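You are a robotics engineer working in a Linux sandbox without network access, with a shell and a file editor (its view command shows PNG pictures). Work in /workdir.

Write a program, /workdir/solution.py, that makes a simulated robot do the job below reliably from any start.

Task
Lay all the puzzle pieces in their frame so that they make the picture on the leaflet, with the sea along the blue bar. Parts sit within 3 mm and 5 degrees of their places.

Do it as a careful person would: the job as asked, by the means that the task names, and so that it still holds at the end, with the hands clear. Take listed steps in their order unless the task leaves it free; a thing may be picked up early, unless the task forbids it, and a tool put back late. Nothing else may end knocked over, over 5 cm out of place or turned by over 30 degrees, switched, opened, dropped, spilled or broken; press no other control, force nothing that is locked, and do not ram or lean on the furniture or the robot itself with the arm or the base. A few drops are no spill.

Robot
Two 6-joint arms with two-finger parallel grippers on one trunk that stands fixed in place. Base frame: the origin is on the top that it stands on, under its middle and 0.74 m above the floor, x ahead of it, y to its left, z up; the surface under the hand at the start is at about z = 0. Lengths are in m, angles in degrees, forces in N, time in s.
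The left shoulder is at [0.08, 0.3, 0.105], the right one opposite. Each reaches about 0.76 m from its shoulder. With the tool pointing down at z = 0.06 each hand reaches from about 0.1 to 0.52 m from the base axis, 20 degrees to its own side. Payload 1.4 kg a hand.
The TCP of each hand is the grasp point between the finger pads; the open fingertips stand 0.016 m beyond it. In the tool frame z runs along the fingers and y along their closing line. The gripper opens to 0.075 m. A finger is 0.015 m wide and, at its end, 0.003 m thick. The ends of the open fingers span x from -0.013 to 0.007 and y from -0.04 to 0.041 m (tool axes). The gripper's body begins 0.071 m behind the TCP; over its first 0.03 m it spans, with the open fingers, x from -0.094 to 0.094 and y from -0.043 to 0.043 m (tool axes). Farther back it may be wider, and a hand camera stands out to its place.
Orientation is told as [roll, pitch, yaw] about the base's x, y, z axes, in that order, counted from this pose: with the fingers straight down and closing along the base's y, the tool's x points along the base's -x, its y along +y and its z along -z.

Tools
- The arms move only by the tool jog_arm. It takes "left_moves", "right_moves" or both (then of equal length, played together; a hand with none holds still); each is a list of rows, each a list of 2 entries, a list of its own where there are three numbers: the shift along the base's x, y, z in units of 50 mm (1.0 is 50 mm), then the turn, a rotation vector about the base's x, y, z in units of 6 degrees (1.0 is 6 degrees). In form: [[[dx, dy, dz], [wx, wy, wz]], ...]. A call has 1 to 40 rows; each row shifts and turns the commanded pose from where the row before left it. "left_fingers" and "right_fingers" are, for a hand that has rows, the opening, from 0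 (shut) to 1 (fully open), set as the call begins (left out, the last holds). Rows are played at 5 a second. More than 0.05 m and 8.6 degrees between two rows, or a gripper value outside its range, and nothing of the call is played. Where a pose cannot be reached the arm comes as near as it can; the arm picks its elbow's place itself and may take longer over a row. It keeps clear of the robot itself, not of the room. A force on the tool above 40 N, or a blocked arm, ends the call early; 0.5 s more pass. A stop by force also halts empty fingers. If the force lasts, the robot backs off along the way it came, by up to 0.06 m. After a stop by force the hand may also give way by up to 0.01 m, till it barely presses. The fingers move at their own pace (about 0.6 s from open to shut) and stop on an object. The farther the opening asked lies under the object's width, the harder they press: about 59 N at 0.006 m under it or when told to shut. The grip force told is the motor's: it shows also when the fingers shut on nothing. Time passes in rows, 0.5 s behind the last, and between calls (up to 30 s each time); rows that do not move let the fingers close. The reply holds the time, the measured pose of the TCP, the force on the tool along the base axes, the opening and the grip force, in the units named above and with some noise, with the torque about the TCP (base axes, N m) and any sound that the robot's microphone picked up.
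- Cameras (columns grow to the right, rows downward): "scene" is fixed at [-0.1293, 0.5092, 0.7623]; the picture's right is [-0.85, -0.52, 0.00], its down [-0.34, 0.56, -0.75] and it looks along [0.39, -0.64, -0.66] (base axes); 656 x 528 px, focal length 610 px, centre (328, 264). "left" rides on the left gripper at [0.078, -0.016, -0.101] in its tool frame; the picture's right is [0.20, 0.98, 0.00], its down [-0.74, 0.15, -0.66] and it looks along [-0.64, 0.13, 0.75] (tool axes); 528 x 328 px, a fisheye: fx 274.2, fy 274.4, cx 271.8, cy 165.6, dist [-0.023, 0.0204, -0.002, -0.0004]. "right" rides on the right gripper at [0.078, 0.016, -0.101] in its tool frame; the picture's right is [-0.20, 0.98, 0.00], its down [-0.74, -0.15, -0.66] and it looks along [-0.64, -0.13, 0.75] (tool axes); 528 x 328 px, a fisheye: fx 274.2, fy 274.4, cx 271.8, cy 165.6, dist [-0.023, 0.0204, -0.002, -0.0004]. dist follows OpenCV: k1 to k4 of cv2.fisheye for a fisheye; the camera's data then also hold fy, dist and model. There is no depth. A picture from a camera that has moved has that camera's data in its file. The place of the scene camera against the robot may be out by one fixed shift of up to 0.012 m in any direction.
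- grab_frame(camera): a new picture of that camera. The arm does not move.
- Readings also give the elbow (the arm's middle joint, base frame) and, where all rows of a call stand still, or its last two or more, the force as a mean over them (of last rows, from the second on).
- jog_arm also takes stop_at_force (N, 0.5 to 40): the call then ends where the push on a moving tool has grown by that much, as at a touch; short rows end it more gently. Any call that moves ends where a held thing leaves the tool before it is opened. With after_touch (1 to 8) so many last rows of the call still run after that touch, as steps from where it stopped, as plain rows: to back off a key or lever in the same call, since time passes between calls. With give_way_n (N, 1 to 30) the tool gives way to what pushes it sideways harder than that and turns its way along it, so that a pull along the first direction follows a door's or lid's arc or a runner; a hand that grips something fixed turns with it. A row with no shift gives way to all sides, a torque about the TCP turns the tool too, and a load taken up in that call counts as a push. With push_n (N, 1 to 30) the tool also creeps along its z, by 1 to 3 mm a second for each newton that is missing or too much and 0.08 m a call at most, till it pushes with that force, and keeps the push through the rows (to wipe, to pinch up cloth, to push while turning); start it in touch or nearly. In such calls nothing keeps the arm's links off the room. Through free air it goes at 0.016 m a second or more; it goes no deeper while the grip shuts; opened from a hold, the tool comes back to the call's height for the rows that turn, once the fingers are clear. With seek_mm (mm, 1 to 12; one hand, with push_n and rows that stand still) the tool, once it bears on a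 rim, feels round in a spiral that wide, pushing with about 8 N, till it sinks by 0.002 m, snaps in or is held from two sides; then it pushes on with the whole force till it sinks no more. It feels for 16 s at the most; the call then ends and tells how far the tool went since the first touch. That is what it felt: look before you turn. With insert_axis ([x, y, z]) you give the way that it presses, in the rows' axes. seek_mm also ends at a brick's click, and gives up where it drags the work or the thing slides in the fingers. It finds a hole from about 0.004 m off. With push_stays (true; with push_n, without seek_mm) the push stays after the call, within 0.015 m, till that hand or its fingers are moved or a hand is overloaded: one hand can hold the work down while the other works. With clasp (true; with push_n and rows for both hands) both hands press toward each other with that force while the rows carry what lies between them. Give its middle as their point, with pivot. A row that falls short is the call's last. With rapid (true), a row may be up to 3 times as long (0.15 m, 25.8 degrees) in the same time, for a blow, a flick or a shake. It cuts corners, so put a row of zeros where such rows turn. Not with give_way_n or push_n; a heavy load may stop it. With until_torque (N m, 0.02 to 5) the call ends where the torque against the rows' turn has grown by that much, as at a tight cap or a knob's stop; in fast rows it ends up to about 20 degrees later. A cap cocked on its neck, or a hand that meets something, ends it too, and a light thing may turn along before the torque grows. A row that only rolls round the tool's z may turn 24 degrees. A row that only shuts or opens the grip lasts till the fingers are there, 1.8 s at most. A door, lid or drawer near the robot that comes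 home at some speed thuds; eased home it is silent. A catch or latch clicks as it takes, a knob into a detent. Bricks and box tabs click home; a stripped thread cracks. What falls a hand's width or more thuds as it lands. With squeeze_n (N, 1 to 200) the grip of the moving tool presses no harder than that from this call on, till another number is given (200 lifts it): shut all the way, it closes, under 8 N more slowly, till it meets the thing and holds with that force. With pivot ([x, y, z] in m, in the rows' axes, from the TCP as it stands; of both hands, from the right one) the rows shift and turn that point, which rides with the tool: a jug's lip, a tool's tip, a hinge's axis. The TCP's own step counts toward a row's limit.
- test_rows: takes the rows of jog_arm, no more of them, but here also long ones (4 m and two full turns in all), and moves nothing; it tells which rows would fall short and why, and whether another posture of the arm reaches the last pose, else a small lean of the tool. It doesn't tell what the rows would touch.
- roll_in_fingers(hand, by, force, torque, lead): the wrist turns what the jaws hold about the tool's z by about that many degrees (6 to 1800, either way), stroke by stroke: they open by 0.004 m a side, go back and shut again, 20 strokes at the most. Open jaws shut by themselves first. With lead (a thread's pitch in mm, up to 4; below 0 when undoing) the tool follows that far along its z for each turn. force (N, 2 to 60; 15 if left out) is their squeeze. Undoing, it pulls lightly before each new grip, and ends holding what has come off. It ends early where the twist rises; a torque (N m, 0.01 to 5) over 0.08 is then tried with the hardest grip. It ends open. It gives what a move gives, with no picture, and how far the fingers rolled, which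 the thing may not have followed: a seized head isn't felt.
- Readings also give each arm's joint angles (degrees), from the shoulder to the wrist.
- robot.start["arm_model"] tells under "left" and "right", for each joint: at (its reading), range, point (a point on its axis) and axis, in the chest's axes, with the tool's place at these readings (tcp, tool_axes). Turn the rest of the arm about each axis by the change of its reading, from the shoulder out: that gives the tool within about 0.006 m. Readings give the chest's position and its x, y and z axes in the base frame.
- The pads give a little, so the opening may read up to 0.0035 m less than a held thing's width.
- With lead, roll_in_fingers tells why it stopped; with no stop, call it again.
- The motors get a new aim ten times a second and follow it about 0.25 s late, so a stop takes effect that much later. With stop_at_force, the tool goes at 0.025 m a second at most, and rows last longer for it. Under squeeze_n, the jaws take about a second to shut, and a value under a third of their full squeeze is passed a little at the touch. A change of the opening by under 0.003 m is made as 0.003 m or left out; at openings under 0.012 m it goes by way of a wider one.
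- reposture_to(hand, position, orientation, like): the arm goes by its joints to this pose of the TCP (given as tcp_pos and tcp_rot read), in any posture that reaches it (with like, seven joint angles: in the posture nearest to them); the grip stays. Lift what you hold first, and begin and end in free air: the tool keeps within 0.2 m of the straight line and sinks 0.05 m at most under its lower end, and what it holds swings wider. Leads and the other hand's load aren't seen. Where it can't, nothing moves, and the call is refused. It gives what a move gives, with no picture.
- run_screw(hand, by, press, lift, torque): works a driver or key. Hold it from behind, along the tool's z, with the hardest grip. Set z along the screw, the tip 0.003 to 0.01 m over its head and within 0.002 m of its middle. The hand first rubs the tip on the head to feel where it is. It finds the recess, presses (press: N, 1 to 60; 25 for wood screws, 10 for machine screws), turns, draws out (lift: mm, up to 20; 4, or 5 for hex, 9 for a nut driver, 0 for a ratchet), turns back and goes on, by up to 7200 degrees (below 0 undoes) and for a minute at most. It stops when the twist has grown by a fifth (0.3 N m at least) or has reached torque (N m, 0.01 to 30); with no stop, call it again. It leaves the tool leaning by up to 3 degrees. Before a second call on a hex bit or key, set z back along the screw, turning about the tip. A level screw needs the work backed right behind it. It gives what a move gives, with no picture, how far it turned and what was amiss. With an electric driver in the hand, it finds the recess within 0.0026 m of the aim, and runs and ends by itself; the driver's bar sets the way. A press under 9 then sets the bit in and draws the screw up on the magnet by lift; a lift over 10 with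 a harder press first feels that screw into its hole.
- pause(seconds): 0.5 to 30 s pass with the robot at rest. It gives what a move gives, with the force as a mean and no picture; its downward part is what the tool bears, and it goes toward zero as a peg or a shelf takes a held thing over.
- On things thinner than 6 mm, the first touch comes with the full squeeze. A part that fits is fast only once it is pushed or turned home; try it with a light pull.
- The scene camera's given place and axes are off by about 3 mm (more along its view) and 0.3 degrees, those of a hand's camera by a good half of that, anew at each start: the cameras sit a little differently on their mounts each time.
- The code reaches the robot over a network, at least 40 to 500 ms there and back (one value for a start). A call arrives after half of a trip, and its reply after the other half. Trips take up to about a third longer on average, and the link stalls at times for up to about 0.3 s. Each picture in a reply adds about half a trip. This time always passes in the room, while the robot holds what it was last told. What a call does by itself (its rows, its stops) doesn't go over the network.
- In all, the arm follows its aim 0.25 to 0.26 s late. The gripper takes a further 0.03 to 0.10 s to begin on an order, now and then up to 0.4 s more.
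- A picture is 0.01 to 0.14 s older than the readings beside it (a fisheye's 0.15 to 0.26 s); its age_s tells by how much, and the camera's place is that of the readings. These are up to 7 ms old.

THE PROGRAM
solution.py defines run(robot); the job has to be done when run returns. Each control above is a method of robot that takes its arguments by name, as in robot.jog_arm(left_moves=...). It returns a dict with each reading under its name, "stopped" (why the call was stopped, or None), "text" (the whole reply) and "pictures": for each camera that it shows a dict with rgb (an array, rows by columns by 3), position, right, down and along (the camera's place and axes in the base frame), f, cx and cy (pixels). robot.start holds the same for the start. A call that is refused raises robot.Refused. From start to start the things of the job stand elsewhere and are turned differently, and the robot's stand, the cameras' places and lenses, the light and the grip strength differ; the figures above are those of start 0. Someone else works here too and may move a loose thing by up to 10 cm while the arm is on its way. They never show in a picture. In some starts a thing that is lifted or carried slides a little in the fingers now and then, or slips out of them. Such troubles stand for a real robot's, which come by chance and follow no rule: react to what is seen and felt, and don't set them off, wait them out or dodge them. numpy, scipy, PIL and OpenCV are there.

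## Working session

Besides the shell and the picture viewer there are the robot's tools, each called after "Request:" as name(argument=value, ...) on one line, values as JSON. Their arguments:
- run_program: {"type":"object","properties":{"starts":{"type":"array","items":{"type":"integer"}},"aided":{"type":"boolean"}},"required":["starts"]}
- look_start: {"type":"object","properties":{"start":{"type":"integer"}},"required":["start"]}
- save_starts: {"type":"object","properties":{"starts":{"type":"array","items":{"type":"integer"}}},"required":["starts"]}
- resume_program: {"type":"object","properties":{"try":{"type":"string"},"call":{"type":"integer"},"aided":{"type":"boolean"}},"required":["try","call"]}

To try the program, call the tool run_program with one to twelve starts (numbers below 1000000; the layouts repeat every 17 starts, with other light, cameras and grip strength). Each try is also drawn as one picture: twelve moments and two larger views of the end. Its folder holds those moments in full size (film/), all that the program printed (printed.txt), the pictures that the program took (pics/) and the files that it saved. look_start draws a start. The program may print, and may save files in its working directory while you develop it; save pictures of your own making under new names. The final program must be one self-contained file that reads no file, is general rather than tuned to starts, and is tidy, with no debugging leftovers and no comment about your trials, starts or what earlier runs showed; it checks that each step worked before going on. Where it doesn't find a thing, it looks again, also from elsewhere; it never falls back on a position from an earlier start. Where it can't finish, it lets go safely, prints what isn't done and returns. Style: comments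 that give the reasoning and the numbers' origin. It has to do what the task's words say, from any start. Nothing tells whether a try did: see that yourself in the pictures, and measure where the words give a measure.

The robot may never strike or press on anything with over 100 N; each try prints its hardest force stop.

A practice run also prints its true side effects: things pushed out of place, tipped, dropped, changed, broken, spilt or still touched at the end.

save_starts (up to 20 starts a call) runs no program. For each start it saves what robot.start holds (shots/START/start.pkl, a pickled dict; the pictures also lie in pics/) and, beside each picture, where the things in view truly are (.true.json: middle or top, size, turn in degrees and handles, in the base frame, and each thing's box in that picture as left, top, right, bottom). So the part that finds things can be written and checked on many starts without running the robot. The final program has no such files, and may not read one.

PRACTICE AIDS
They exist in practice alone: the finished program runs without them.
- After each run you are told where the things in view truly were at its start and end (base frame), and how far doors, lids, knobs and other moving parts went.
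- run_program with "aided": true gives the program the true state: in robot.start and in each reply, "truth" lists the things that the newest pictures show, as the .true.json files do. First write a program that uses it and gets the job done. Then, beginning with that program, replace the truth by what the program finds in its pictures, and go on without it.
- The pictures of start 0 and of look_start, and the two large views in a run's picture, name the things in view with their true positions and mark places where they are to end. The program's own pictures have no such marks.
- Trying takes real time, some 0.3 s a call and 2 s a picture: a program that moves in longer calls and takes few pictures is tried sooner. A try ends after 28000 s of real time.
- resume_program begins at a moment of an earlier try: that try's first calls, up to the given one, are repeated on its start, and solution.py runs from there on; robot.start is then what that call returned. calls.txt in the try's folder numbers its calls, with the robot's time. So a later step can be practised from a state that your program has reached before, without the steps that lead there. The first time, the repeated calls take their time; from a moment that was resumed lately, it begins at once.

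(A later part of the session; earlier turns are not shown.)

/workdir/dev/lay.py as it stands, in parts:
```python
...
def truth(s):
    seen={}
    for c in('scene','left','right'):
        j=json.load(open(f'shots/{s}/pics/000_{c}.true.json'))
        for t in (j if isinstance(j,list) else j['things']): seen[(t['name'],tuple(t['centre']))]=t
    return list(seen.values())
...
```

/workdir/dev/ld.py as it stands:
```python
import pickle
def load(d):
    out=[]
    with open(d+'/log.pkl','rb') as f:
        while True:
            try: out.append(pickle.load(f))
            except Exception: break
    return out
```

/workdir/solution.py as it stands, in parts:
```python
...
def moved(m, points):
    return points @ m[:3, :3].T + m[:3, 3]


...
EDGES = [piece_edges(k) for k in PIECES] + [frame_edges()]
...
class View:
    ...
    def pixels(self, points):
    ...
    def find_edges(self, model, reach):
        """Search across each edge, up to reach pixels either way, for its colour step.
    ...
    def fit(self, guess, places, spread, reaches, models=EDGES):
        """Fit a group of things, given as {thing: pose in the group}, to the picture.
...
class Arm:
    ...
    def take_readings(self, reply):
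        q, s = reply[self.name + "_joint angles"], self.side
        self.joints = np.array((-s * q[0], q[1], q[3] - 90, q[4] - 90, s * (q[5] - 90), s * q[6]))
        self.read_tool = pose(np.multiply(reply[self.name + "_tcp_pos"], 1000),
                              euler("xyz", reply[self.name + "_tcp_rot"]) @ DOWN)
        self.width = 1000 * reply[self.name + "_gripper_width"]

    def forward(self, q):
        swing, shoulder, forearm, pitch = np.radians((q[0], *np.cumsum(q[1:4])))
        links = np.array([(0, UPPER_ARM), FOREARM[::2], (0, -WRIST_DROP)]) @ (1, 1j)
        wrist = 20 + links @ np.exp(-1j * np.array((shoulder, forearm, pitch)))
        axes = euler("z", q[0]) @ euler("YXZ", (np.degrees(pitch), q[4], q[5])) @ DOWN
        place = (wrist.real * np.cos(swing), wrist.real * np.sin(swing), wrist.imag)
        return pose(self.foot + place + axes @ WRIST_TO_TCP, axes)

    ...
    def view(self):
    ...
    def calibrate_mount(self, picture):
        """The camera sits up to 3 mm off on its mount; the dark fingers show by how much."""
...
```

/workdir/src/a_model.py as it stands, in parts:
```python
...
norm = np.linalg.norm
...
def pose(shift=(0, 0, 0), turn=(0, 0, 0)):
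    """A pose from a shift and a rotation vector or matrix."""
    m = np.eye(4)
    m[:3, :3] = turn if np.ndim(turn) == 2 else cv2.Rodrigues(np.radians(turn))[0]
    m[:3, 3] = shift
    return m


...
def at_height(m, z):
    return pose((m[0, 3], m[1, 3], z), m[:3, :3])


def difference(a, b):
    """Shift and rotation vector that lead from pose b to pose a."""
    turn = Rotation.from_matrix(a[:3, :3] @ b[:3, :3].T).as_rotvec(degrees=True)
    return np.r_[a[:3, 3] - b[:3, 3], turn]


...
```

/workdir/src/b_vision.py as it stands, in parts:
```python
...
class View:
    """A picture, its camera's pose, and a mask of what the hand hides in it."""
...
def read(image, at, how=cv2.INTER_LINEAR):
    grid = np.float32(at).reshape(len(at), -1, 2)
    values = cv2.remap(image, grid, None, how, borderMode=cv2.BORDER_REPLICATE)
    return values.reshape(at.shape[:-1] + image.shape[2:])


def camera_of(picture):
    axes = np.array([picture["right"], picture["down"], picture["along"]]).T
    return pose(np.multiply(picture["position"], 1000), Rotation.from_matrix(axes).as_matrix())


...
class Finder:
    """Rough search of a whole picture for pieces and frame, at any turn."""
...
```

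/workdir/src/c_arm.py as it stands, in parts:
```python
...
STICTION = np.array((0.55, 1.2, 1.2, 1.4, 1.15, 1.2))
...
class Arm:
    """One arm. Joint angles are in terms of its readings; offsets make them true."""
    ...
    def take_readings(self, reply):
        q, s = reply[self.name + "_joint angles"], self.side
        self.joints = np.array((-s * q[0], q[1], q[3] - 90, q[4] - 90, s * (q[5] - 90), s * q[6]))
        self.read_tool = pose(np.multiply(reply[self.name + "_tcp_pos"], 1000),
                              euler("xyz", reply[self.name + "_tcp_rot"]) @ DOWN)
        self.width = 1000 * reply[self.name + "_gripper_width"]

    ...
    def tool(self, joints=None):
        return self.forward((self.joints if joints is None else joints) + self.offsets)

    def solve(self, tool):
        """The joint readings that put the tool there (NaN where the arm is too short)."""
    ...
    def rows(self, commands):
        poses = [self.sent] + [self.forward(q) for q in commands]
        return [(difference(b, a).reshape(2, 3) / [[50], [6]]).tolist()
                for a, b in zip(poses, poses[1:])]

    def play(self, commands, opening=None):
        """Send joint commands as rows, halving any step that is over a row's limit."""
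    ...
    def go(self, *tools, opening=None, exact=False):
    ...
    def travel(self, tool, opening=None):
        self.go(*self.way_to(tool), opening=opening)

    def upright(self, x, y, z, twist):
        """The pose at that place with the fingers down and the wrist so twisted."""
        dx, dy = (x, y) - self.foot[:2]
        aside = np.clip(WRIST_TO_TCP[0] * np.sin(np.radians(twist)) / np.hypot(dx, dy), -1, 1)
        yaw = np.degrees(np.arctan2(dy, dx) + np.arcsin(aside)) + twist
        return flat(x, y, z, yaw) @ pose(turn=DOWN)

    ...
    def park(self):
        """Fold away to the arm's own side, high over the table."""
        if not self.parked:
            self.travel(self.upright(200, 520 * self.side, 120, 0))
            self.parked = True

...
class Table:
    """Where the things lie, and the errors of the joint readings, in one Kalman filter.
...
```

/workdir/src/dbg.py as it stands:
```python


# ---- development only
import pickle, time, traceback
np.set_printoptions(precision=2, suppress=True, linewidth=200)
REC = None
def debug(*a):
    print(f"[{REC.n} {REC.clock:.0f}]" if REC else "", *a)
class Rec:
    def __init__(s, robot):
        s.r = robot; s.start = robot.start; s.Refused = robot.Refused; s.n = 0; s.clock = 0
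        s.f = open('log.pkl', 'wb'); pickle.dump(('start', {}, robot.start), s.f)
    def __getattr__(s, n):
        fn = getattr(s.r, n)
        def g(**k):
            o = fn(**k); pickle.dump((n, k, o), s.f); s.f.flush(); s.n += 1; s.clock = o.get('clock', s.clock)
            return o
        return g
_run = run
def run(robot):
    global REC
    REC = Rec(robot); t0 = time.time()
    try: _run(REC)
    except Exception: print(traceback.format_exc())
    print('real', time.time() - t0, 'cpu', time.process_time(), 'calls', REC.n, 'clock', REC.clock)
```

```bash
cd /workdir; sed 's/np.float64//g' runs/006_start4/printed.txt | cut -c1-330 | head -48; for s in 4 7; do grep -E "ERR|trim" runs/006_start$s/printed.txt | sed 's/true-ish.*//; s/\[ *0\. *0\. *0\. */[/g' | paste - - | cut -c1-170; done
```

```text
[0 0] mount left [-1.28 -2.31  0.44  0.15  0.03 -0.11] {'hand': (0.8356164383561644)}
[0 0] mount right [-3.34 -0.24  0.7  -0.11 -0.    0.08] {'hand': (0.8493150684931506)}
[1 4]   go l [200. 520. 120.] err [ 0.31  4.99 -1.2   0.64  0.07 -0.43] dq [ 0.17  0.5  -0.38 -0.62  0.4  -0.6 ] 
300 300 0 31.3 {'stopped': None, 'text': 'every row is in reach', 'every row is in reach': '', 'pictures': {}}
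170 330 0 -36.0 right hand would fall short: row 1, 2 (row 1: the arm would meet the robot's body; short by 0.034 m and 2.0 degrees; no clear posture reaches the last pose from here; it does with the tool turned by [-15.0, 26.0, 0.0] degrees about the base axes)
170 330 90 10.4 right hand would fall short: row 1, 2 (row 1: the arm would meet the robot's body; short by 0.047 m and 15.0 degrees; no clear posture reaches the last pose from here; it does with the tool turned by [-24.0, 18.0, 0.0] degrees about the base axes)
170 330 -60 17.4 right hand would fall short: row 1, 2 (row 1: the arm would meet the robot's body; short by 0.016 m and 5.0 degrees; no clear posture reaches the last pose from here; it does with the tool turned by [1.0, 15.0, 0.0] degrees about the base axes)
210 300 0 0.0 right hand would fall short: row 2 (row 2: the arm would meet the robot's body; short by 0.028 m and 0.0 degrees; no clear posture reaches the last pose from here; it does with the tool turned by [-15.0, 0.0, 0.0] degrees about the base axes)
40 150 0 -2.2 right hand would fall short: row 1, 2 (row 1: the arm would meet the robot's body; short by 0.267 m and 52.0 degrees; no clear posture reaches the last pose from here; it does with the tool turned by [-12.0, 9.0, 0.0] degrees about the base axes)
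40 150 90 23.7 right hand would fall short: row 1, 2 (row 1: the arm would meet the robot's body; short by 0.232 m and 71.0 degrees; no clear posture reaches the last pose from here)
50 97 0 -41.1 right hand would fall short: row 1, 2 (row 1: the arm would meet the robot's body; short by 0.306 m and 52.0 degrees; no clear posture reaches the last pose from here; it does with the tool turned by [20.0, 22.0, 0.0] degrees about the base axes)
50 97 90 -1.0 right hand would fall short: row 1, 2 (row 1: the arm would meet the robot's body; short by 0.28 m and 83.0 degrees; another posture of the arm reaches the last pose)
50 97 -90 -20.1 right hand would fall short: row 1, 2 (row 1: the arm would meet the robot's body; short by 0.289 m and 4.0 degrees; another posture of the arm reaches the last pose)
700 300 0 -inf right hand would fall short: row 1 (row 1: joint 4 at its end (1 is at the shoulder); short by 0.282 m and 0.0 degrees; no clear posture reaches the last pose from here)
piece 2 [205.   47.5  10. ]
[13 13]   go r [ 264. -240.  120.] err [ 2.17  1.55 -3.8   0.49  0.46  0.01] dq [-0.19  0.86  0.11 -0.67  0.6   0.2 ] 
[14 13] frame [ 256.7  -228.71   15.38] [-90.35   3.47   0.55   0.64] [0.39 0.33 0.21 0.22 0.21 0.14]
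[15 17]   go r [205.   47.5  80. ] err [-1.57 -1.44 -1.68  0.17  0.14  0.17] dq [ 0.06 -0.6   1.31 -0.81  0.19  0.11] 
[16 17] scan 8 0.92 0.89 0.99 [313.14  35.85  10.35] 0.8
[16 17] scan 2 0.86 0.86 0.98 [215.07  36.44  11.6 ] 0.5
[16 17] scan 7 0.85 0.9 0.99 [312.82 -56.22   9.09] 1.0
[16 17] scan 0 0.83 0.91 0.97 [115.68 144.23   7.75] 1.4
[16 17] scan 6 0.8 0.85 0.97 [411.39 -26.77   7.93] 0.8
[16 17] scan 1 0.15 0.51 0.32 [ 309.43 -130.29   10.  ] 1.0
[16 17] offsets [ 0.04 -0.21 -0.12 -2.   -2.62  0.05]
[17 22]   go r [218.44  34.03  74.  ] err [-1.2  -0.84 -4.21 -0.8   0.36  0.2 ] dq [ 0.14  0.68  0.01  0.18 -0.12  0.05] 
[18 22] scan 2 0.96 0.91 0.98 [218.25  36.93  12.05] 0.6
[18 22] scan 12 0.93 0.76 1.0 [353.55 127.09  10.  ] 0.7
[18 22] scan 11 0.8 0.55 0.93 [217.25 -55.65  10.66] 0.8
[18 22] scan 7 0.72 0.68 0.92 [314.31 -55.55  11.23] 0.7
[18 22] scan 12 0.54 0.79 0.42 [ 189.79 -131.83   11.75] 0.4
[18 22] scan 12 0.47 0.79 0.36 [ 206.34 -179.79   10.46] 0.5
[18 22] scan 12 0.49 0.76 0.31 [ 206.59 -142.25   11.32] 0.3
[18 22] scan 12 0.43 0.55 0.35 [ 233.6  -143.94   10.05] 0.1
[18 22] offsets [-0.04 -0.11 -0.21 -1.99 -2.73  0.65]
[19 28]   go r [220.03  34.7   30.87] err [-3.04 -1.7  -1.62 -0.29  0.27  0.2 ] dq [ 0.23 -0.16  0.63 -0.09  0.07 -0.02] X
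[20 28] pre [-0.51  4.22 -2.08 -0.51  0.51  0.23] {2: (0.9705882352941176)}
[21 30] width 11.700000000000001
[22 35]   go r [ 218.62 -264.48   74.  ] err [-0.39 -1.5   1.66 -0.21 -0.33 -0.35] dq [-0.15 -0.47 -0.05  0.3  -0.33 -0.21] 
[23 35] grip [-1.01 -0.25 -1.54 -0.43  0.59 -0.83] {2: (0.7)} {2: (0.9605911330049262)}
[23 35] frame [ 276.86 -238.39   12.02] [-90.12   0.27   0.65   0.71] [0.08 0.23 0.19 0.13 0.13 0.08]
[24 41]   go r [ 220.67 -265.72   41.25] err [-1.24 -0.55 -1.38 -0.24  0.39  0.08] dq [ 0.07  0.26  0.21 -0.02 -0.07  0.01] X
[25 41] grip [-1.07 -0.31 -1.4  -0.52  0.28 -0.92] {2: (0.696551724137931)} {2: (0.9752475247524752)}
[25 41] frame [ 281.82 -237.28   13.62] [-90.12   0.18   0.59   0.67] [0.08 0.21 0.17 0.15 0.14 0.07]
[25 41] ERR [ 6.17  1.65  2.72  0.06 -0.67 -0.16] true-ish joints [-0.05 -0.12  0.    0.23  0.1   0.03]
[26 47]   trim [ 0.    0.    0.   -1.42 -0.28 -0.16] dq [-0.2   0.    0.   -0.28  0.08 -0.04]
[27 47] grip [-0.68 -0.07 -1.91 -0.17  0.7  -0.88] {2: (0.7068965517241379)} {2: (0.9463414634146341)}
[27 47] frame [ 282.82 -238.31   13.81] [-90.4    0.24   0.61   0.7 ] [0.08 0.21 0.15 0.14 0.13 0.08]
[25 41] ERR [ 6.17  1.65  2.72  0.06 -0.67 -0.16] 	[26 47]   trim [-1.42 -0.28 -0.16] dq [-0.2   0.    0.   -0.28  0.08 -0.04]
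[27 47] ERR [-0.35 -0.65  2.97  0.09  1.05  0.18] 	[28 52]   trim [0.15 -0.11  0.19] dq [ 0.3   0.    0.    0.05 -0.09 -0.49]
[29 52] ERR [0.22 0.27 2.78 0.36 1.03 0.29] 	[30 57]   trim [-0.03  0.1   0.28] dq [ 0.1   0.    0.    0.03 -0.   -0.38]
[31 57] ERR [ 0.69 -0.91  2.86  0.25  1.04  0.24] 	[32 63]   trim [-0.04 -0.3   0.25] dq [0.14 -0.    0.05]
[33 63] ERR [ 0.55  0.46  2.67  0.51  1.07 -0.07] 	[34 68]   trim [-0.16  0.05 -0.07] dq [ 0.1   0.    0.    0.06  0.05 -0.03]
[35 68] ERR [ 0.4  -0.14  2.8   0.5   1.09 -0.13] 	[36 73]   trim [-0.09 -0.11 -0.13] dq [-0.2   0.    0.   -0.01  0.11  0.03]
[37 73] ERR [-0.1   0.01  2.69  0.47  0.99 -0.15] 	[38 79]   trim [0.   -0.01 -0.15] dq [ 0.1   0.    0.   -0.    0.01  0.05]
[39 79] ERR [-0.14  0.08  2.6   0.43  1.13  0.04] 	[40 84]   trim [0.03 0.05 0.04] dq [ 0.3   0.    0.   -0.03 -0.05 -0.34]
[41 84] ERR [ 0.02 -1.16  2.95  0.3   1.35  0.01] 	[42 90]   trim [0.1  -0.33  0.02] dq [ 0.   -0.1   0.    0.1   0.03  0.08]
[43 90] ERR [0.67 0.4  2.6  0.77 1.29 0.03] 	[44 95]   trim [-0.17  0.04  0.03] dq [ 0.1   0.    0.    0.27 -0.04  0.07]
[45 95] ERR [ 0.86  0.14  2.83  0.6   1.23 -0.17] 	[46 100]   trim [-0.21 -0.09 -0.17] dq [0.11 -0.11  0.07]
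[47 100] ERR [0.66 1.18 2.27 1.06 1.26 0.04] 	[48 106]   trim [-0.23  0.27  0.03] dq [0.13 -0.07  0.37]
[49 106] ERR [-0.09  0.44  2.37  0.92  1.32 -0.54] 	[50 111]   trim [-0.08  0.04 -0.54] dq [ 0.1  -0.3   0.    0.18  0.06 -0.26]
[51 111] ERR [ 0.8  -0.8   1.71  0.67  1.56  0.17] 	[52 116]   trim [-0.08 -0.29  0.18] dq [0.08 -0.01 -0.08]
[53 116] ERR [ 0.41  0.2   1.54  0.97  1.72 -0.03] 	[54 122]   trim [-0.1   0.   -0.03] dq [ 0.1  -0.1   0.    0.3   0.1  -0.07]
[55 122] ERR [1.31 0.28 1.41 0.85 1.46 0.09] 	[56 127]   trim [-0.28 -0.06  0.09] dq [ 0.1  -0.1   0.   -0.02  0.06 -0.09]
[25 39] ERR [ 1.77  1.11  0.92  0.27 -0.11  0.02] 	[26 44]   trim [-0.43  0.22  0.02] dq [ 0.1   0.    0.   -0.17 -0.02 -0.02]
[27 44] ERR [-0.71  0.12  1.35 -0.03  0.49  0.03] 	[28 49]   trim [0.15 0.09 0.03] dq [ 0.1   0.    0.   -0.25 -0.09 -0.13]
[29 49] ERR [-1.18 -0.29  1.53 -0.15  0.42  0.05] 	[30 54]   trim [0.27 -0.    0.05] dq [ 0.1   0.    0.    0.33  0.   -0.05]
[31 54] ERR [ 2.    0.2   0.96 -0.05 -0.38  0.02] 	[32 59]   trim [-0.44 -0.07  0.02] dq [0.04 -0.03 -0.12]
[33 59] ERR [ 0.13  0.23  1.21 -0.09  0.1   0.12] 	[34 64]   trim [-0.03  0.08  0.12] dq [-0.1   0.    0.    0.03  0.02 -0.12]
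[35 64] ERR [-0.03 -0.07  1.35 -0.24  0.04  0.12] 	[36 70]   trim [0.02 0.01 0.12] dq [ 0.1   0.    0.    0.18 -0.01 -0.02]
[37 70] ERR [ 0.93  0.11  1.12 -0.16 -0.08  0.1 ] 	[38 75]   trim [-0.19 -0.01  0.1 ] dq [ 0.1   0.    0.   -0.21  0.01  0.  ]
[39 75] ERR [-0.72 -1.51  1.36 -0.17  0.24 -0.3 ] 	[40 80]   trim [0.19 -0.46 -0.3 ] dq [-0.1   0.    0.   -0.09  0.16  0.1 ]
[41 80] ERR [-0.41 -0.83  1.21  0.06  0.25 -0.13] 	[42 85]   trim [0.11 -0.25 -0.13] dq [-0.21  0.15  0.13]
[43 85] ERR [-1.08 -0.36  1.2   0.15  0.33 -0.09] 	[44 90]   trim [0.24 -0.05 -0.09] dq [ 0.1   0.    0.   -0.14 -0.05  0.09]
[45 90] ERR [-0.55 -0.2   1.15  0.22  0.3  -0.07] 	[46 96]   trim [0.12 -0.04 -0.07] dq [ 0.1   0.    0.    0.08  0.04 -0.03]
[47 96] ERR [ 0.05 -0.02  1.05  0.28  0.12  0.03] 	[48 101]   trim [-0.01 -0.    0.03] dq [0.01 -0.1  -0.23]
[49 101] ERR [ 0.66  0.31  0.91  0.31 -0.05  0.17] 	[50 106]   trim [-0.14  0.08  0.17] dq [0.24 -0.08 -0.17]
[51 106] ERR [ 0.96  0.12  0.9   0.43 -0.12  0.14] 	[52 111]   trim [-0.2  -0.    0.14] dq [-0.   -0.2   0.36]
[53 111] ERR [-0.44  0.76  0.9   0.46  0.19 -0.33] 	[54 116]   trim [0.02  0.19 -0.33] dq [ 0.1   0.    0.    0.08 -0.09 -0.17]
[55 116] ERR [ 0.45  0.24  0.89  0.46 -0.01  0.14] 	[56 122]   trim [-0.09  0.07  0.14] dq [0.09  0.03 -0.04]
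```

```bash
cd /workdir; cat > dev/show.py <<'E'
import sys;sys.path.insert(0,'dev')
from ld import load
import cv2,numpy as np
a=[];L=None
for x in sys.argv[1:]:
    if not x.isdigit(): L=load('runs/'+x);continue
    p=list(L[int(x)][2]['pictures'].values())[0]['rgb'][:,:,::-1].copy()
    p=cv2.resize(p,(528,328));cv2.putText(p,x,(5,320),0,.6,(0,255,255),2);a.append(p)
n=3 if len(a)>4 or len(a)==3 else 2 if len(a)>1 else 1
while len(a)%n:a.append(a[0]*0)
im=np.vstack([np.hstack(a[i:i+n]) for i in range(0,len(a),n)])
if n<3: im=cv2.resize(im,None,fx=[0,2,1.4][n],fy=[0,2,1.4][n],interpolation=cv2.INTER_CUBIC)
cv2.imwrite('dev/a.png',im)
E
python dev/show.py 006_start4 20 23 58 006_start7 23 58 61
```

```text
(no output)
```

View /workdir/dev/a.png

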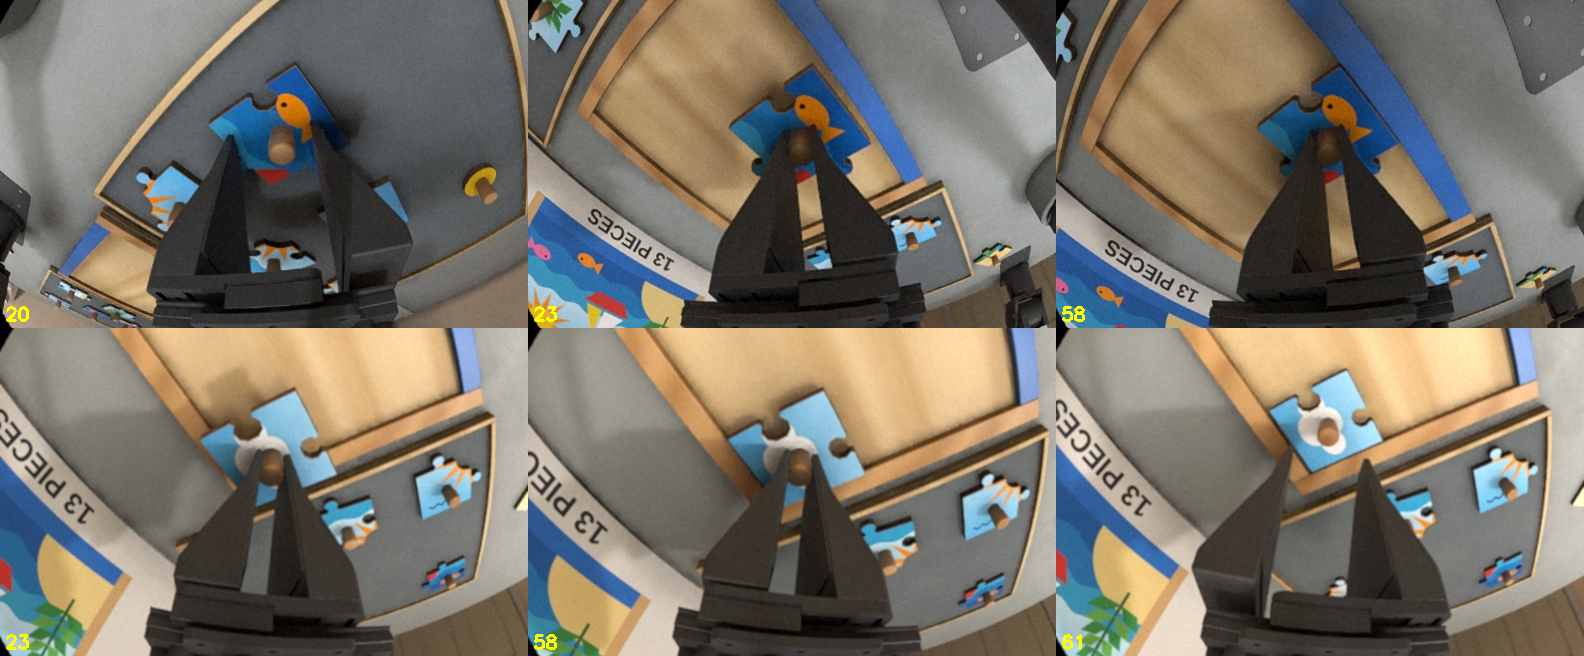

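```bash
cd /workdir; python - <<'E'
s=open('src/c_arm.py').read()
old=s[s.index("        q, s = reply[self.name"):s.index("        self.read_tool = pose(")]
s=s.replace(old,"")
s=s.replace('''        self.width = 1000''','''        # The pose is given more finely than the joint angles, so these are taken from it.
        self.joints = self.solve(self.read_tool) + self.offsets
        self.width = 1000''')
open('src/c_arm.py','w').write(s)
E
cat > src/x2.py <<'E'
def run(robot):
    import re
    table = Table()
    arms = {n: Arm(robot, n, table.offsets[n]) for n in ("left", "right")}
    p = robot.start["pictures"]["scene"]; v = View(p, camera_of(p))
    frame = Finder.frame(v)[1]
    arm = arms["left" if frame[1, 3] > 0 else "right"]
    for a in arms.values():
        if a is not arm: a.park()
    s = arm.side
    arm.travel(arm.upright(360, 300 * s, 80, 0), opening=14)
    data = []
    def probe(ts):
        qs = [arm.solve(t) for t in ts]; qs = [q for q in qs if not np.isnan(q[0])]
        if not qs: return None
        lead = list(np.linspace(arm.aim, qs[0], 7)[1:-1])
        t = robot.test_rows(**{arm.name + "_moves": arm.rows(lead + qs)})["text"]
        m = re.search(r"\(row (\d+): ([^;]*)", t)
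        data.append((arm.name, qs, int(m[1]) - 6 if m else len(qs), m[2] if m else ""))
    if s < 0:
        for g in range(-112, 113, 16):
            for az, z, lean in ((0, 26, 0), (0, 74, 0), (-45, 26, 0), (-90, 26, 0), (40, 26, 0), (0, 26, 15), (0, 26, 30)):
                probe([arm.upright(60 + r * np.cos(np.radians(az)), 300 * s + r * np.sin(np.radians(az)), z, g) @ pose(turn=(0, lean, 0)) for r in range(240, 79, -5)])
            for y in (-50, 0, 50, 100, 150, 200):
                for lean in (0, 30):
                    probe([arm.upright(x, y * s, 26, g) @ pose(turn=(0, lean, 0)) for x in range(264, -1, -8)])
        pickle.dump(data, open("probe.pkl", "wb"))
    rng = np.random.default_rng(0)
    for x, y, g in ((215, 250, 100), (330, 150, -30), (370, 20, 60)):
        t0 = arm.upright(x, y * s, 62, g); arm.travel(at_height(t0, 80)); arm.go(t0)
        down = arm.solve(t0) - arm.solve(at_height(t0, 72)); sg = np.where(down < -1e-6, -1, 1); print("pose", x, y, g, down)
        for mode in "AB":
            c = sg * STICTION * .8; out = []
            for i in range(9):
                t = pose(np.r_[rng.uniform(-1, 1, 2), -6 * (mode == "B") * (i % 3 == 2)]) @ t0; q = arm.solve(t)
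                if mode == "A":
                    back = q - sg * (STICTION + .7)
                    arm.play([back] * 3 + [q + c] * 2)
                else:
                    back = q - sg * STICTION - np.where(abs(down) > .5, 1.5 * down, .75 * sg)
                    arm.play([back] * 3 + [q + c - down * f for f in (1.2, .8, .4, 0, 0)])
                c += q - arm.joints; e = difference(arm.tool(), t); out.append(e[[0, 1, 2, 5]])
            print(mode, c); print(np.array(out).T)
E
cat src/a_model.py src/b_vision.py src/c_arm.py src/x2.py src/dbg.py > solution.py
```

```text
(no output)
```

Request:
run_program(starts=[4,7], aided=true)

```text
start 4: the program ran to its end; ended at 207 s after 347 calls; force stops 0; side effects: none; picture: runs/007_start4/film.png
truly, at the start (base frame, m): puzzle frame middle [0.266, -0.25, 0.007], turned -90.0 degrees; puzzle piece middle [0.112, 0.141, 0.012], turned -151.0 degrees; puzzle piece middle [0.359, -0.531, 0.018], turned -98.0 degrees; puzzle piece middle [0.213, 0.034, 0.018], turned 175.0 degrees; puzzle piece middle [0.286, -0.558, 0.018], turned 88.0 degrees; puzzle piece middle [0.312, -0.442, 0.018], turned -3.0 degrees; puzzle piece middle [0.214, -0.454, 0.018], turned 3.0 degrees; puzzle piece middle [0.397, -0.027, 0.018], turned 166.0 degrees; puzzle piece middle [0.306, -0.058, 0.018], turned -4.0 degrees; puzzle piece middle [0.306, 0.04, 0.018], turned -6.0 degrees; puzzle piece middle [0.202, -0.638, 0.018], turned 2.0 degrees; puzzle piece middle [0.044, -0.469, 0.012], turned 58.0 degrees; puzzle piece middle [0.202, -0.058, 0.018], turned 0.0 degrees; round sun piece middle [0.34, 0.131, 0.018], turned -78.0 degrees; second puzzle tray middle [0.306, -0.54, 0.006], turned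 -90.0 degrees; first puzzle tray middle [0.306, 0.04, 0.006], turned -90.0 degrees
truly, at the end (base frame, m): puzzle frame middle [0.266, -0.25, 0.007], turned -90.0 degrees; puzzle piece middle [0.112, 0.141, 0.012], turned -151.0 degrees; puzzle piece middle [0.359, -0.531, 0.018], turned -98.0 degrees; puzzle piece middle [0.213, 0.034, 0.018], turned 175.0 degrees; puzzle piece middle [0.286, -0.558, 0.018], turned 88.0 degrees; puzzle piece middle [0.214, -0.454, 0.018], turned 3.0 degrees; puzzle piece middle [0.397, -0.027, 0.018], turned 166.0 degrees; puzzle piece middle [0.306, -0.058, 0.018], turned -4.0 degrees; puzzle piece middle [0.306, 0.04, 0.018], turned -6.0 degrees; puzzle piece middle [0.202, -0.638, 0.018], turned 2.0 degrees; puzzle piece middle [0.044, -0.469, 0.012], turned 58.0 degrees; puzzle piece middle [0.202, -0.058, 0.018], turned 0.0 degrees; round sun piece middle [0.34, 0.131, 0.018], turned -78.0 degrees; first puzzle tray middle [0.306, 0.04, 0.006], turned -90.0 degrees; puzzle leaflet middle [0.58, -0.24, 0.133], turned -90.0 degrees
   0.51  0.34 -0.21] dq [ 0.29 -0.35  0.31  0.05  0.61 -0.5 ] 
[289 81]   go r [ 215. -250.   62.] err [-4.   -1.2  -4.2  -0.1   1.28 -0.4 ] dq [-0.22  0.42  0.62  0.08  0.62 -0.18] 
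pose 215 250 100 [ 0.    0.34  2.12 -2.45  0.    0.  ]
A [ 0.57  0.9   0.76 -1.64  1.16  0.9 ]
[[-1.17  0.22 -1.53 -0.31  1.11 -0.23 -0.61 -0.36  0.67]
 [-3.34 -1.13  0.37  0.24  0.23 -0.71  0.23  1.35  0.12]
 [-1.8  -0.8   0.3  -0.8  -0.9   0.7   2.5   1.1  -1.2 ]
 [-0.21 -0.01 -0.11  0.09  0.09 -0.01  0.19 -0.01 -0.11]]
B [ 0.3   0.64  0.86 -1.36  1.24  0.78]
[[-0.8  -0.56 -0.84 -0.33  1.81 -0.27 -0.78  2.63 -1.85]
 [-1.85  0.05  1.01  0.83 -0.96 -0.6  -0.28  1.56 -1.02]
 [-0.8   0.4  -0.7   0.5  -0.1  -0.4  -0.2   1.1  -0.8 ]
 [-0.01 -0.01  0.39  0.39 -0.11 -0.61 -0.01 -0.01  0.29]]
[308 124]   go r [ 330. -150.   80.] err [-0.5  -1.2  -1.   -0.17  0.32  0.03] dq [-0.13  0.16  0.07  0.13 -0.02  0.16] 
[309 126]   go r [ 330. -150.   62.] err [-2.1   0.1  -2.   -0.26  0.52  0.03] dq [ 0.17  0.24  0.24  0.1  -0.01 -0.14] 
pose 330 150 -30 [ 0.    0.43  1.75 -2.18  0.    0.  ]
A [ 0.21  0.88  0.84 -1.26  1.31  1.12]
[[ 0.43  2.53 -4.04  0.71 -2.98  1.35 -0.67  0.93  0.35]
 [ 0.42 -0.72 -3.44  0.72 -0.08 -0.35  0.33  1.12  1.58]
 [ 0.8  -0.2  -5.8   0.   -2.1   3.1   0.3   2.2   0.9 ]
 [ 0.03 -0.27  0.04  0.03  0.23 -0.17  0.13 -0.07  0.13]]
B [ 0.49  0.94  0.82 -1.11  1.18  0.84]
[[-0.57  0.5  -0.96  0.89 -0.78  0.7  -0.1  -1.83  1.94]
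 [-2.6   1.11  0.4   0.   -0.16 -1.64  0.82  1.39 -0.65]
 [ 1.   -0.3  -1.7   0.5   0.1   0.9  -0.6  -0.7   0.1 ]
 [-0.17  0.43 -0.17 -0.07  0.13 -0.17 -0.17  0.43 -0.17]]
[328 168]   go r [370. -20.  80.] err [-0.6  -0.8   1.5  -0.07 -0.13  0.08] dq [ 0.04 -0.33  0.22  0.07 -0.14  0.03] 
[329 169]   go r [370. -20.  62.] err [-0.4  -1.2   0.3   0.03 -0.1   0.08] dq [-0.05 -0.43  0.64 -0.3  -0.05  0.12] 
pose 370 20 60 [ 0.    0.03  2.22 -2.25  0.    0.  ]
A [ 0.57 -0.04  0.18 -0.75  1.15  0.94]
[[-0.08 -1.   -0.84 -0.3   0.88 -2.06  1.17  0.58  0.97]
 [-0.81  1.25 -0.99  0.08  1.41 -1.97 -0.47 -1.16 -0.46]
 [ 0.9   0.8   0.8  -1.6   1.2  -6.2  -1.1   0.2  -5.  ]
 [-0.02 -0.02  0.08 -0.02 -0.02 -0.02  0.18 -0.22 -0.02]]
B [ 0.5   1.48  0.04 -0.75  1.37  0.91]
[[-3.15  3.87 -0.96 -2.    1.22  0.04  0.8   0.77 -0.99]
 [ 0.26 -0.13 -2.41  0.45  0.66  0.14 -0.45 -0.18 -1.36]
 [-2.5   5.7  -3.3  -0.8   4.   -2.4   3.7  -2.5  -1.8 ]
 [ 0.08 -0.12  0.08  0.18 -0.12  0.08 -0.22  0.18 -0.12]]
real 148.20417523384094 cpu 5.364345488 calls 347 clock 206.8

start 7: the program ran to its end; ended at 133 s after 62 calls; force stops 0; side effects: none; picture: runs/007_start7/film.png
truly, at the start (base frame, m): puzzle frame middle [0.316, 0.25, 0.007], turned -90.0 degrees; puzzle piece middle [0.109, 0.543, 0.012], turned 57.0 degrees; puzzle piece middle [0.47, -0.006, 0.018], turned 174.0 degrees; puzzle piece middle [0.262, 0.615, 0.018], turned -175.0 degrees; puzzle piece middle [0.357, -0.049, 0.018], turned -6.0 degrees; puzzle piece middle [0.369, 0.048, 0.018], turned -3.0 degrees; puzzle piece middle [0.271, 0.037, 0.018], turned 3.0 degrees; puzzle piece middle [0.461, 0.534, 0.018], turned -91.0 degrees; puzzle piece middle [0.356, 0.442, 0.018], turned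 -4.0 degrees; puzzle piece middle [0.356, 0.54, 0.018], turned -6.0 degrees; puzzle piece middle [0.258, -0.147, 0.018], turned 2.0 degrees; puzzle piece middle [0.121, -0.093, 0.012], turned 106.0 degrees; puzzle piece middle [0.252, 0.442, 0.018], turned 0.0 degrees; round sun piece middle [0.427, 0.627, 0.018], turned -144.0 degrees; first puzzle tray middle [0.356, 0.54, 0.006], turned -90.0 degrees; second puzzle tray middle [0.363, -0.049, 0.006], turned -90.0 degrees
truly, at the end (base frame, m): puzzle frame middle [0.316, 0.25, 0.007], turned -90.0 degrees; puzzle piece middle [0.109, 0.543, 0.012], turned 57.0 degrees; puzzle piece middle [0.47, -0.006, 0.018], turned 174.0 degrees; puzzle piece middle [0.262, 0.615, 0.018], turned -175.0 degrees; puzzle piece middle [0.283, -0.047, 0.018], turned -16.0 degrees; puzzle piece middle [0.369, 0.048, 0.018], turned -3.0 degrees; puzzle piece middle [0.271, 0.037, 0.018], turned 3.0 degrees; puzzle piece middle [0.461, 0.534, 0.018], turned -91.0 degrees; puzzle piece middle [0.356, 0.442, 0.018], turned -4.0 degrees; puzzle piece middle [0.356, 0.54, 0.018], turned -6.0 degrees; puzzle piece middle [0.258, -0.147, 0.018], turned 2.0 degrees; puzzle piece middle [0.121, -0.093, 0.012], turned 106.0 degrees; puzzle piece middle [0.252, 0.442, 0.018], turned 0.0 degrees; round sun piece middle [0.427, 0.627, 0.018], turned -144.0 degrees; second puzzle tray middle [0.363, -0.049, 0.006], turned -90.0 degrees; box of coloured card middle [-0.005, -0.58, 0.029], turned -180.0 degrees
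 err [-1.5  -3.    0.6  -1.1  -0.04 -0.25] dq [ 0.06 -0.39  0.26  0.04 -1.1  -0.31] 
[4 12]   go l [215. 250.  62.] err [-2.5  -2.4  -1.9  -0.98  1.28  0.24] dq [ 0.18  0.8   0.18  0.26 -1.03  0.05] 
pose 215 250 100 [ 0.    0.34  2.12 -2.45  0.    0.  ]
A [ 0.11  0.55  1.43 -2.03  1.27  1.25]
[[-1.67 -1.38  0.77 -2.31  2.51 -2.13  2.99  1.04 -1.63]
 [-0.54  0.67  0.37 -0.86  0.13 -0.11  0.63 -0.15 -0.18]
 [-1.    1.8  -1.6   0.7   1.4  -1.8   1.5  -1.8   2.  ]
 [ 0.05 -0.15  0.35  0.15 -0.35  0.15 -0.15  0.05 -0.05]]
B [ 0.92  0.88  0.57 -1.62  1.21 -0.36]
[[-1.1  -0.66  0.16 -0.53 -1.29  1.83 -0.68  1.33 -2.65]
 [-0.85  0.45  0.41  0.53  0.94 -0.9  -1.38  1.36 -2.32]
 [ 0.6  -1.4   0.8  -2.2   1.6   0.3  -1.    1.2  -1.7 ]
 [ 0.35  0.35  0.05 -0.05 -0.25 -0.05  0.25  0.05  0.15]]
[23 54]   go l [330. 150.  80.] err [-2.5  -5.4   0.7  -0.58  0.49 -0.46] dq [-0.66  0.21 -0.48  0.36 -0.76  0.2 ] 
[24 56]   go l [330. 150.  62.] err [-4.   -3.   -1.2  -0.36  0.72 -0.46] dq [-0.5   0.02  0.26  0.12 -0.69  0.03] 
pose 330 150 -30 [ 0.    0.43  1.75 -2.18  0.    0.  ]
A [ 0.69  1.21  0.45 -1.27  1.04  0.55]
[[-1.87 -1.47  2.96 -1.79  1.42 -0.75  1.23 -0.07 -3.35]
 [-0.58 -1.02  1.06  0.32  0.22  1.15 -1.27 -0.58  0.78]
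 [ 0.2  -0.9   0.3  -0.3   2.   -0.9  -0.2  -0.   -0.7 ]
 [ 0.14  0.24 -0.16 -0.06  0.04 -0.16 -0.06  0.04  0.14]]
B [ 0.76  0.54  1.42 -1.53  1.17  0.19]
[[-2.87  0.3   1.74 -0.61 -0.18 -0.3   0.3   0.77 -0.66]
 [-0.2   0.01 -1.    0.5  -1.06  2.86 -1.28 -0.51 -1.85]
 [ 1.4  -1.2  -0.3  -0.8   1.5   0.5   1.   -2.3  -0.1 ]
 [ 0.24 -0.06  0.04  0.14 -0.26  0.24  0.04 -0.06  0.14]]
[43 95]   go l [370.  20.  80.] err [-2.4  -4.    2.1  -0.3   0.2  -0.14] dq [-0.48  0.17 -0.7   0.51 -0.36  0.33] 
[44 97]   go l [370.  20.  62.] err [-2.7  -2.1   0.3  -0.11  0.5   0.25] dq [-0.27  0.09 -0.13  0.37 -0.39  0.53] 
pose 370 20 60 [ 0.    0.03  2.22 -2.25  0.    0.  ]
A [ 0.28  0.08  1.06 -0.37  1.36  1.12]
[[ 2.22 -4.4   2.96  1.8  -2.02 -1.36  0.37  1.78  0.67]
 [ 1.49 -3.95 -0.19  6.48 -1.49 -0.07 -0.27  0.34 -3.96]
 [ 2.5  -0.8   2.   -6.7  -1.8  -2.4  -3.   -0.2   4.8 ]
 [ 0.36 -0.24  0.06  0.25 -0.34  0.06 -0.04  0.06 -0.15]]
B [ 0.08  0.85  1.25 -1.46  1.19  0.92]
[[-3.35  1.77  0.74 -0.6  -1.58  1.64  1.2  -2.23  3.51]
 [-0.24  0.27 -0.81  1.05  1.36 -0.06 -0.25 -1.58  1.74]
 [-2.    4.6   1.   -2.5  -2.1   4.2  -0.3  -0.2  -1.9 ]
 [ 0.45 -0.24  0.16 -0.05 -0.04  0.25  0.06 -0.25  0.06]]
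real 78.8966794013977 cpu 1.454176469 calls 62 clock 133.0
```

```bash
cd /workdir; cat > dev/probe.py <<'E'
import sys;sys.path.insert(0,'.')
import solution as S,pickle,numpy as np
class R: pass
r=R(); r.start=pickle.load(open('shots/4/start.pkl','rb'));a=S.Arm(r,'right',np.zeros(6))
D=pickle.load(open('runs/007_start4/probe.pkl','rb'))
if __name__=='__main__':
    print(len(D),set(d[3] for d in D))
    print('   g | az0 z74 -45 -90 +40 l15 l30 | y=-50(l30) 0 50 100 150 200')
    for i,g in enumerate(range(-112,113,16)):
        o=[]
        for j,(n,qs,m,why) in enumerate(D[i*19:i*19+19]):
            if m<=0: o.append('  --');continue
            p=a.forward(qs[m-1])[:2,3];o.append('%4.0f'%(np.hypot(p[0]-60,p[1]+300) if j<7 else p[0]))
        print('%4d |'%g,''.join(o[:7]),'|',''.join(o[7:]))
E
python dev/probe.py; python - <<'E'
import sys;sys.path.insert(0,'/workdir/dev')
from lay import *
for s in range(17):
    for t in truth(s):
        if 'piece' in t['name']:
            x,y=np.array(t['centre'][:2])*1000;r=np.hypot(x-60,abs(y)-300)
            if r<200 or np.hypot(x,y)<190 or r>480: print(s,(int(x),int(y)),'r',int(r),end='; ')
E
```

```text
285 {'', "the arm would meet the robot's body", 'joint 4 at its end (1 is at the shoulder)'}
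   g | az0 z74 -45 -90 +40 l15 l30 | y=-50(l30) 0 50 100 150 200
-112 |  135 125 135 150 135 140 145 |   56  48  64  64  80  40  -0  -0  72  80 152 152
 -96 |  120 110 125 140 120 120 125 |   56  48  64  64  96  48   0  -0   0  32 128 128
 -80 |  110  95 120 135 110 110 110 |   48  48  96  64  96  48  -0  -0  -0   0 120 112
 -64 |  110  90 110 135 110 105  95 |   48  40 112  64  56  48  -0  -0   0  -0 120 112
 -48 |  105  95 105 135 105  90  80 |  104  --  88  64  56  48   8  16   0   8 112 104
 -32 |   90  90  90 130  90  80  80 |   96  --  72  --  56  56  24  40  -0  32 104 104
 -16 |  115  80 115 125 115  85  80 |   48  --  72  --  56  --  48  56  16  56 120 104
   0 |  160 130 160 160 160 130 100 |   48  --  72  --  72  --  64  88 120  72 192 104
  16 |  160 130 160 160 160 135 105 |   56  --  72  --  88  --  80 112 120  88 184 112
  32 |  125  85 125 130 120 125 105 |   56  --  88  -- 104 128  80 128  -0 104 128 120
  48 |  100  90 100 135 100  85  95 |   56  -- 104 120 120 152  88 144   0 128 120 120
  64 |  105  90 100 135 105 100  90 |   72  96 120 160 120 168  72 144   0 144 128 136
  80 |  110  95 105 135 120 105 105 |  112 152 136 176 120 168  72 152   0 152 144 152
  96 |  120 110 120 140 125 120 130 |  120 168 128 176 120 168   0 160  -0 112 152 184
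 112 |  140 125 140 150 140 140 150 |  120 168 136 176  64 160  -0   0 112 184 168 216
0 (63, -462) r 162; 1 (123, 464) r 175; 1 (125, -134) r 178; 2 (454, -1) r 494; 2 (464, 596) r 500; 2 (123, 24) r 283; 3 (81, 468) r 169; 3 (204, -202) r 174; 3 (202, 392) r 169; 4 (112, 141) r 167; 4 (44, -469) r 169; 5 (153, 217) r 124; 6 (202, -188) r 180; 6 (93, -84) r 218; 6 (212, 394) r 178; 7 (470, -6) r 504; 7 (121, -93) r 215; 7 (427, 627) r 491; 8 (474, -591) r 506; 8 (123, -463) r 174; 9 (49, -98) r 202; 9 (202, 392) r 169; 10 (438, -606) r 486; 10 (461, 5) r 497; 11 (169, 327) r 112; 11 (477, -50) r 486; 12 (448, -598) r 489; 12 (115, 123) r 185; 12 (118, -439) r 150; 13 (141, -40) r 272; 13 (455, 610) r 502; 14 (98, 430) r 135; 14 (480, 62) r 482; 14 (40, -151) r 150; 15 (147, 114) r 205; 15 (480, 36) r 496; 16 (99, 73) r 230; 
```

```bash
cd /workdir; cat > dev/probe2.py <<'E'
from probe import *
from scipy.optimize import differential_evolution
T=[];Y=[]
for n,qs,m,why in D:
    if m<=0 or 'joint' in why: continue
    for q in qs[max(0,m-8):m]: T.append(a.forward(q));Y.append(1)
    if m<len(qs): T.append(a.forward(qs[m]));Y.append(-1)
T=np.array(T);Y=np.array(Y)
pts={'cam':(78,16,-101),'tcp':(0,0,0),'back':(-60,0,-80),'W':(-44,0,-166)}
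posts={'stand':(0,0),'own':(60,-300)}
d=np.array([[np.linalg.norm((T[:,:2,:3]@p+T[:,:2,3])-c,axis=1) for p in pts.values()] for c in posts.values()]).reshape(8,-1).T
def cost(x):
    s=(d-x).min(1);return 6*np.clip(s[Y<0],0,None).sum()+np.clip(-s[Y>0],0,15).sum()*.5
x=differential_evolution(cost,[(0,160)]*8,seed=0,tol=1e-4,maxiter=400).x;print(x.round());s=(d-x).min(1)
print(np.percentile(s[Y<0],[10,50,90,97,100]).round(),np.bincount((d-x).argmin(1)[Y<0]))
for i in np.where((Y<0)&(s>6))[0]: print(T[i,:3,3].round(),a.solve(T[i]).round(),d[i].round(),s[i].round())
E
PYTHONPATH=dev python dev/probe2.py
```

```text
Traceback (most recent call last):
  File "/workdir/dev/probe2.py", line 1, in <module>
    from probe import *
  File "/workdir/dev/probe.py", line 2, in <module>
    import solution as S,pickle,numpy as np
  File "/workdir/solution.py", line 14, in <module>
    import cv2
ModuleNotFoundError: No module named 'cv2'
```

```bash
cd /workdir; python dev/probe2.py
```

```text
[ 32.  69.  83.  92.  79. 113. 123. 125.]
[-28. -12.   2.  17.  33.] [ 9 26 20 49 27 47 28 36]
[  24. -150.   26.] [ 57. -12.  60. -35.  27. -63.] [132. 152. 201. 222. 176. 154. 146. 155.] 23.0
[  60. -430.   26.] [-108.  -26.   58.  -31.    0.  -64.] [456. 434. 439. 437. 156. 130. 151. 143.] 17.0
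[  60. -430.   26.] [-105.  -23.   56.  -33.    0.  -48.] [431. 434. 458. 451. 133. 130. 166. 155.] 17.0
[  60. -425.   26.] [-101.  -22.   55.  -33.    0.  -32.] [399. 429. 469. 458. 102. 125. 174. 160.] 12.0
[   8. -150.   26.] [105. -11.  48. -37.   0. -16.] [228. 150.  90. 106. 100. 159. 216. 201.] 8.0
[  60. -430.   26.] [-75. -23.  56. -33.   0.  48.] [380. 434. 471. 461. 101. 130. 166. 155.] 17.0
[  60. -430.   26.] [-72. -26.  58. -31.   0.  64.] [403. 434. 455. 448. 127. 130. 151. 143.] 17.0
[ 128. -200.   26.] [ 97.  -2.  53. -28. -19.  37.] [259. 237. 151. 126. 104. 121. 160. 181.] 8.0
[  64. -100.   26.] [101. -11.  47. -37.   0.  80.] [182. 119. 102. 103. 203. 200. 206. 203.] 11.0
[ 144. -150.   26.] [ 97.   0.  50. -33. -25.  54.] [230. 208. 127. 105. 158. 172. 188. 202.] 14.0
[ 144. -200.   26.] [ 97.  -8.  58. -30. -23.  48.] [269. 246. 166. 144. 119. 131. 147. 163.] 18.0
[ 104. -150.   26.] [119. -12.  60. -36. -27.  64.] [205. 183. 160. 163. 150. 156. 148. 157.] 25.0
[ 176. -200.   26.] [ 87. -12.  61. -35. -27.  63.] [288. 266. 184. 161. 147. 153. 145. 154.] 22.0
[ 104. -150.   26.] [ 89. -29.  59. -30.   0. 112.] [228. 183. 178. 177. 204. 156. 129. 134.] 6.0
[ 176. -150.   26.] [ 92. -16.  62. -44. -30.  84.] [255. 231. 167. 153. 187. 190. 157. 157.] 33.0
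[ 208. -200.   26.] [ 76. -18.  64. -42. -30.  82.] [311. 289. 207. 183. 177. 179. 146. 147.] 23.0
```

```bash
cd /workdir; cat > dev/viz.py <<'E'
import numpy as np,cv2
def draw(S,view,fit,k=1.4):
    im=cv2.resize(view.lens['rgb'][:,:,::-1],None,fx=k,fy=k,interpolation=cv2.INTER_CUBIC)
    h=cv2.resize(view.hidden,im.shape[1::-1]);im[h>0,2]=im[h>0,2]//2+50
    for t,m in fit.places.items():
        M=fit.pose@m;E=S.EDGES[t];E=E._replace(points=S.moved(M,E.points),ways=E.ways@M[:3,:3].T)
        q,n,w=view.find_edges(E,2);uv=view.pixels(E.points);r=((uv-q)*n).sum(1);seen=S.read(view.hidden,uv,0)==0
        for p,rr,ww in zip(uv[seen],r[seen],w[seen]): cv2.circle(im,tuple(((p+.5)*k).astype(int)),1 if not(ww>.25 and abs(rr)<.8) else 0,(0,255,0) if ww>.25 and abs(rr)<.8 else (0,0,255),-1)
    return im
E
python - <<'E'
import sys;sys.path[:0]=['/workdir/dev','/workdir']
import solution as S,numpy as np,cv2
from ld import load
from viz import draw
L=load('runs/006_start4')
class R: pass
r=R();r.start=L[0][2];a=S.Arm(r,'right',np.array([0,-.1,-.2,-2,-2.7,.65]));a.calibrate_mount(r.start['pictures']['right']);o=[]
for i in(14,23,25,61):
    a.take_readings(L[i-1][2]);r.grab_frame=lambda camera:L[i][2];v=a.view()
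    sc,g=S.Finder.frame(v,a.tool()[:2,3],300);f=v.fit(g,{13:np.eye(4)},(10,10,8,3,3,4),(20,12,6,3,2));print(sc,g[:3,3],f.pose[:3,3],f.found);o.append(draw(S,v,f,1.5))
cv2.imwrite('dev/a.png',np.vstack([np.hstack(o[:2]),np.hstack(o[2:])]))
E
```

```text
 mount right [-3.34 -0.24  0.7  -0.11 -0.    0.08] {'hand': np.float64(0.8493150684931506)}
0.26765602827072144 [ 273.53 -239.82   14.  ] [ 262.29 -246.92   27.87] {13: np.float64(0.7995642701525054)}
0.34013423323631287 [ 274.11 -253.96   14.  ] [ 276.66 -257.67   12.02] {13: np.float64(0.961038961038961)}
0.33507639169692993 [ 275.38 -250.94   14.  ] [ 277.63 -255.84   12.31] {13: np.float64(0.9090909090909091)}
0.35399264097213745 [ 274.76 -252.02   14.  ] [ 276.65 -256.26   12.42] {13: np.float64(0.9267399267399268)}
```

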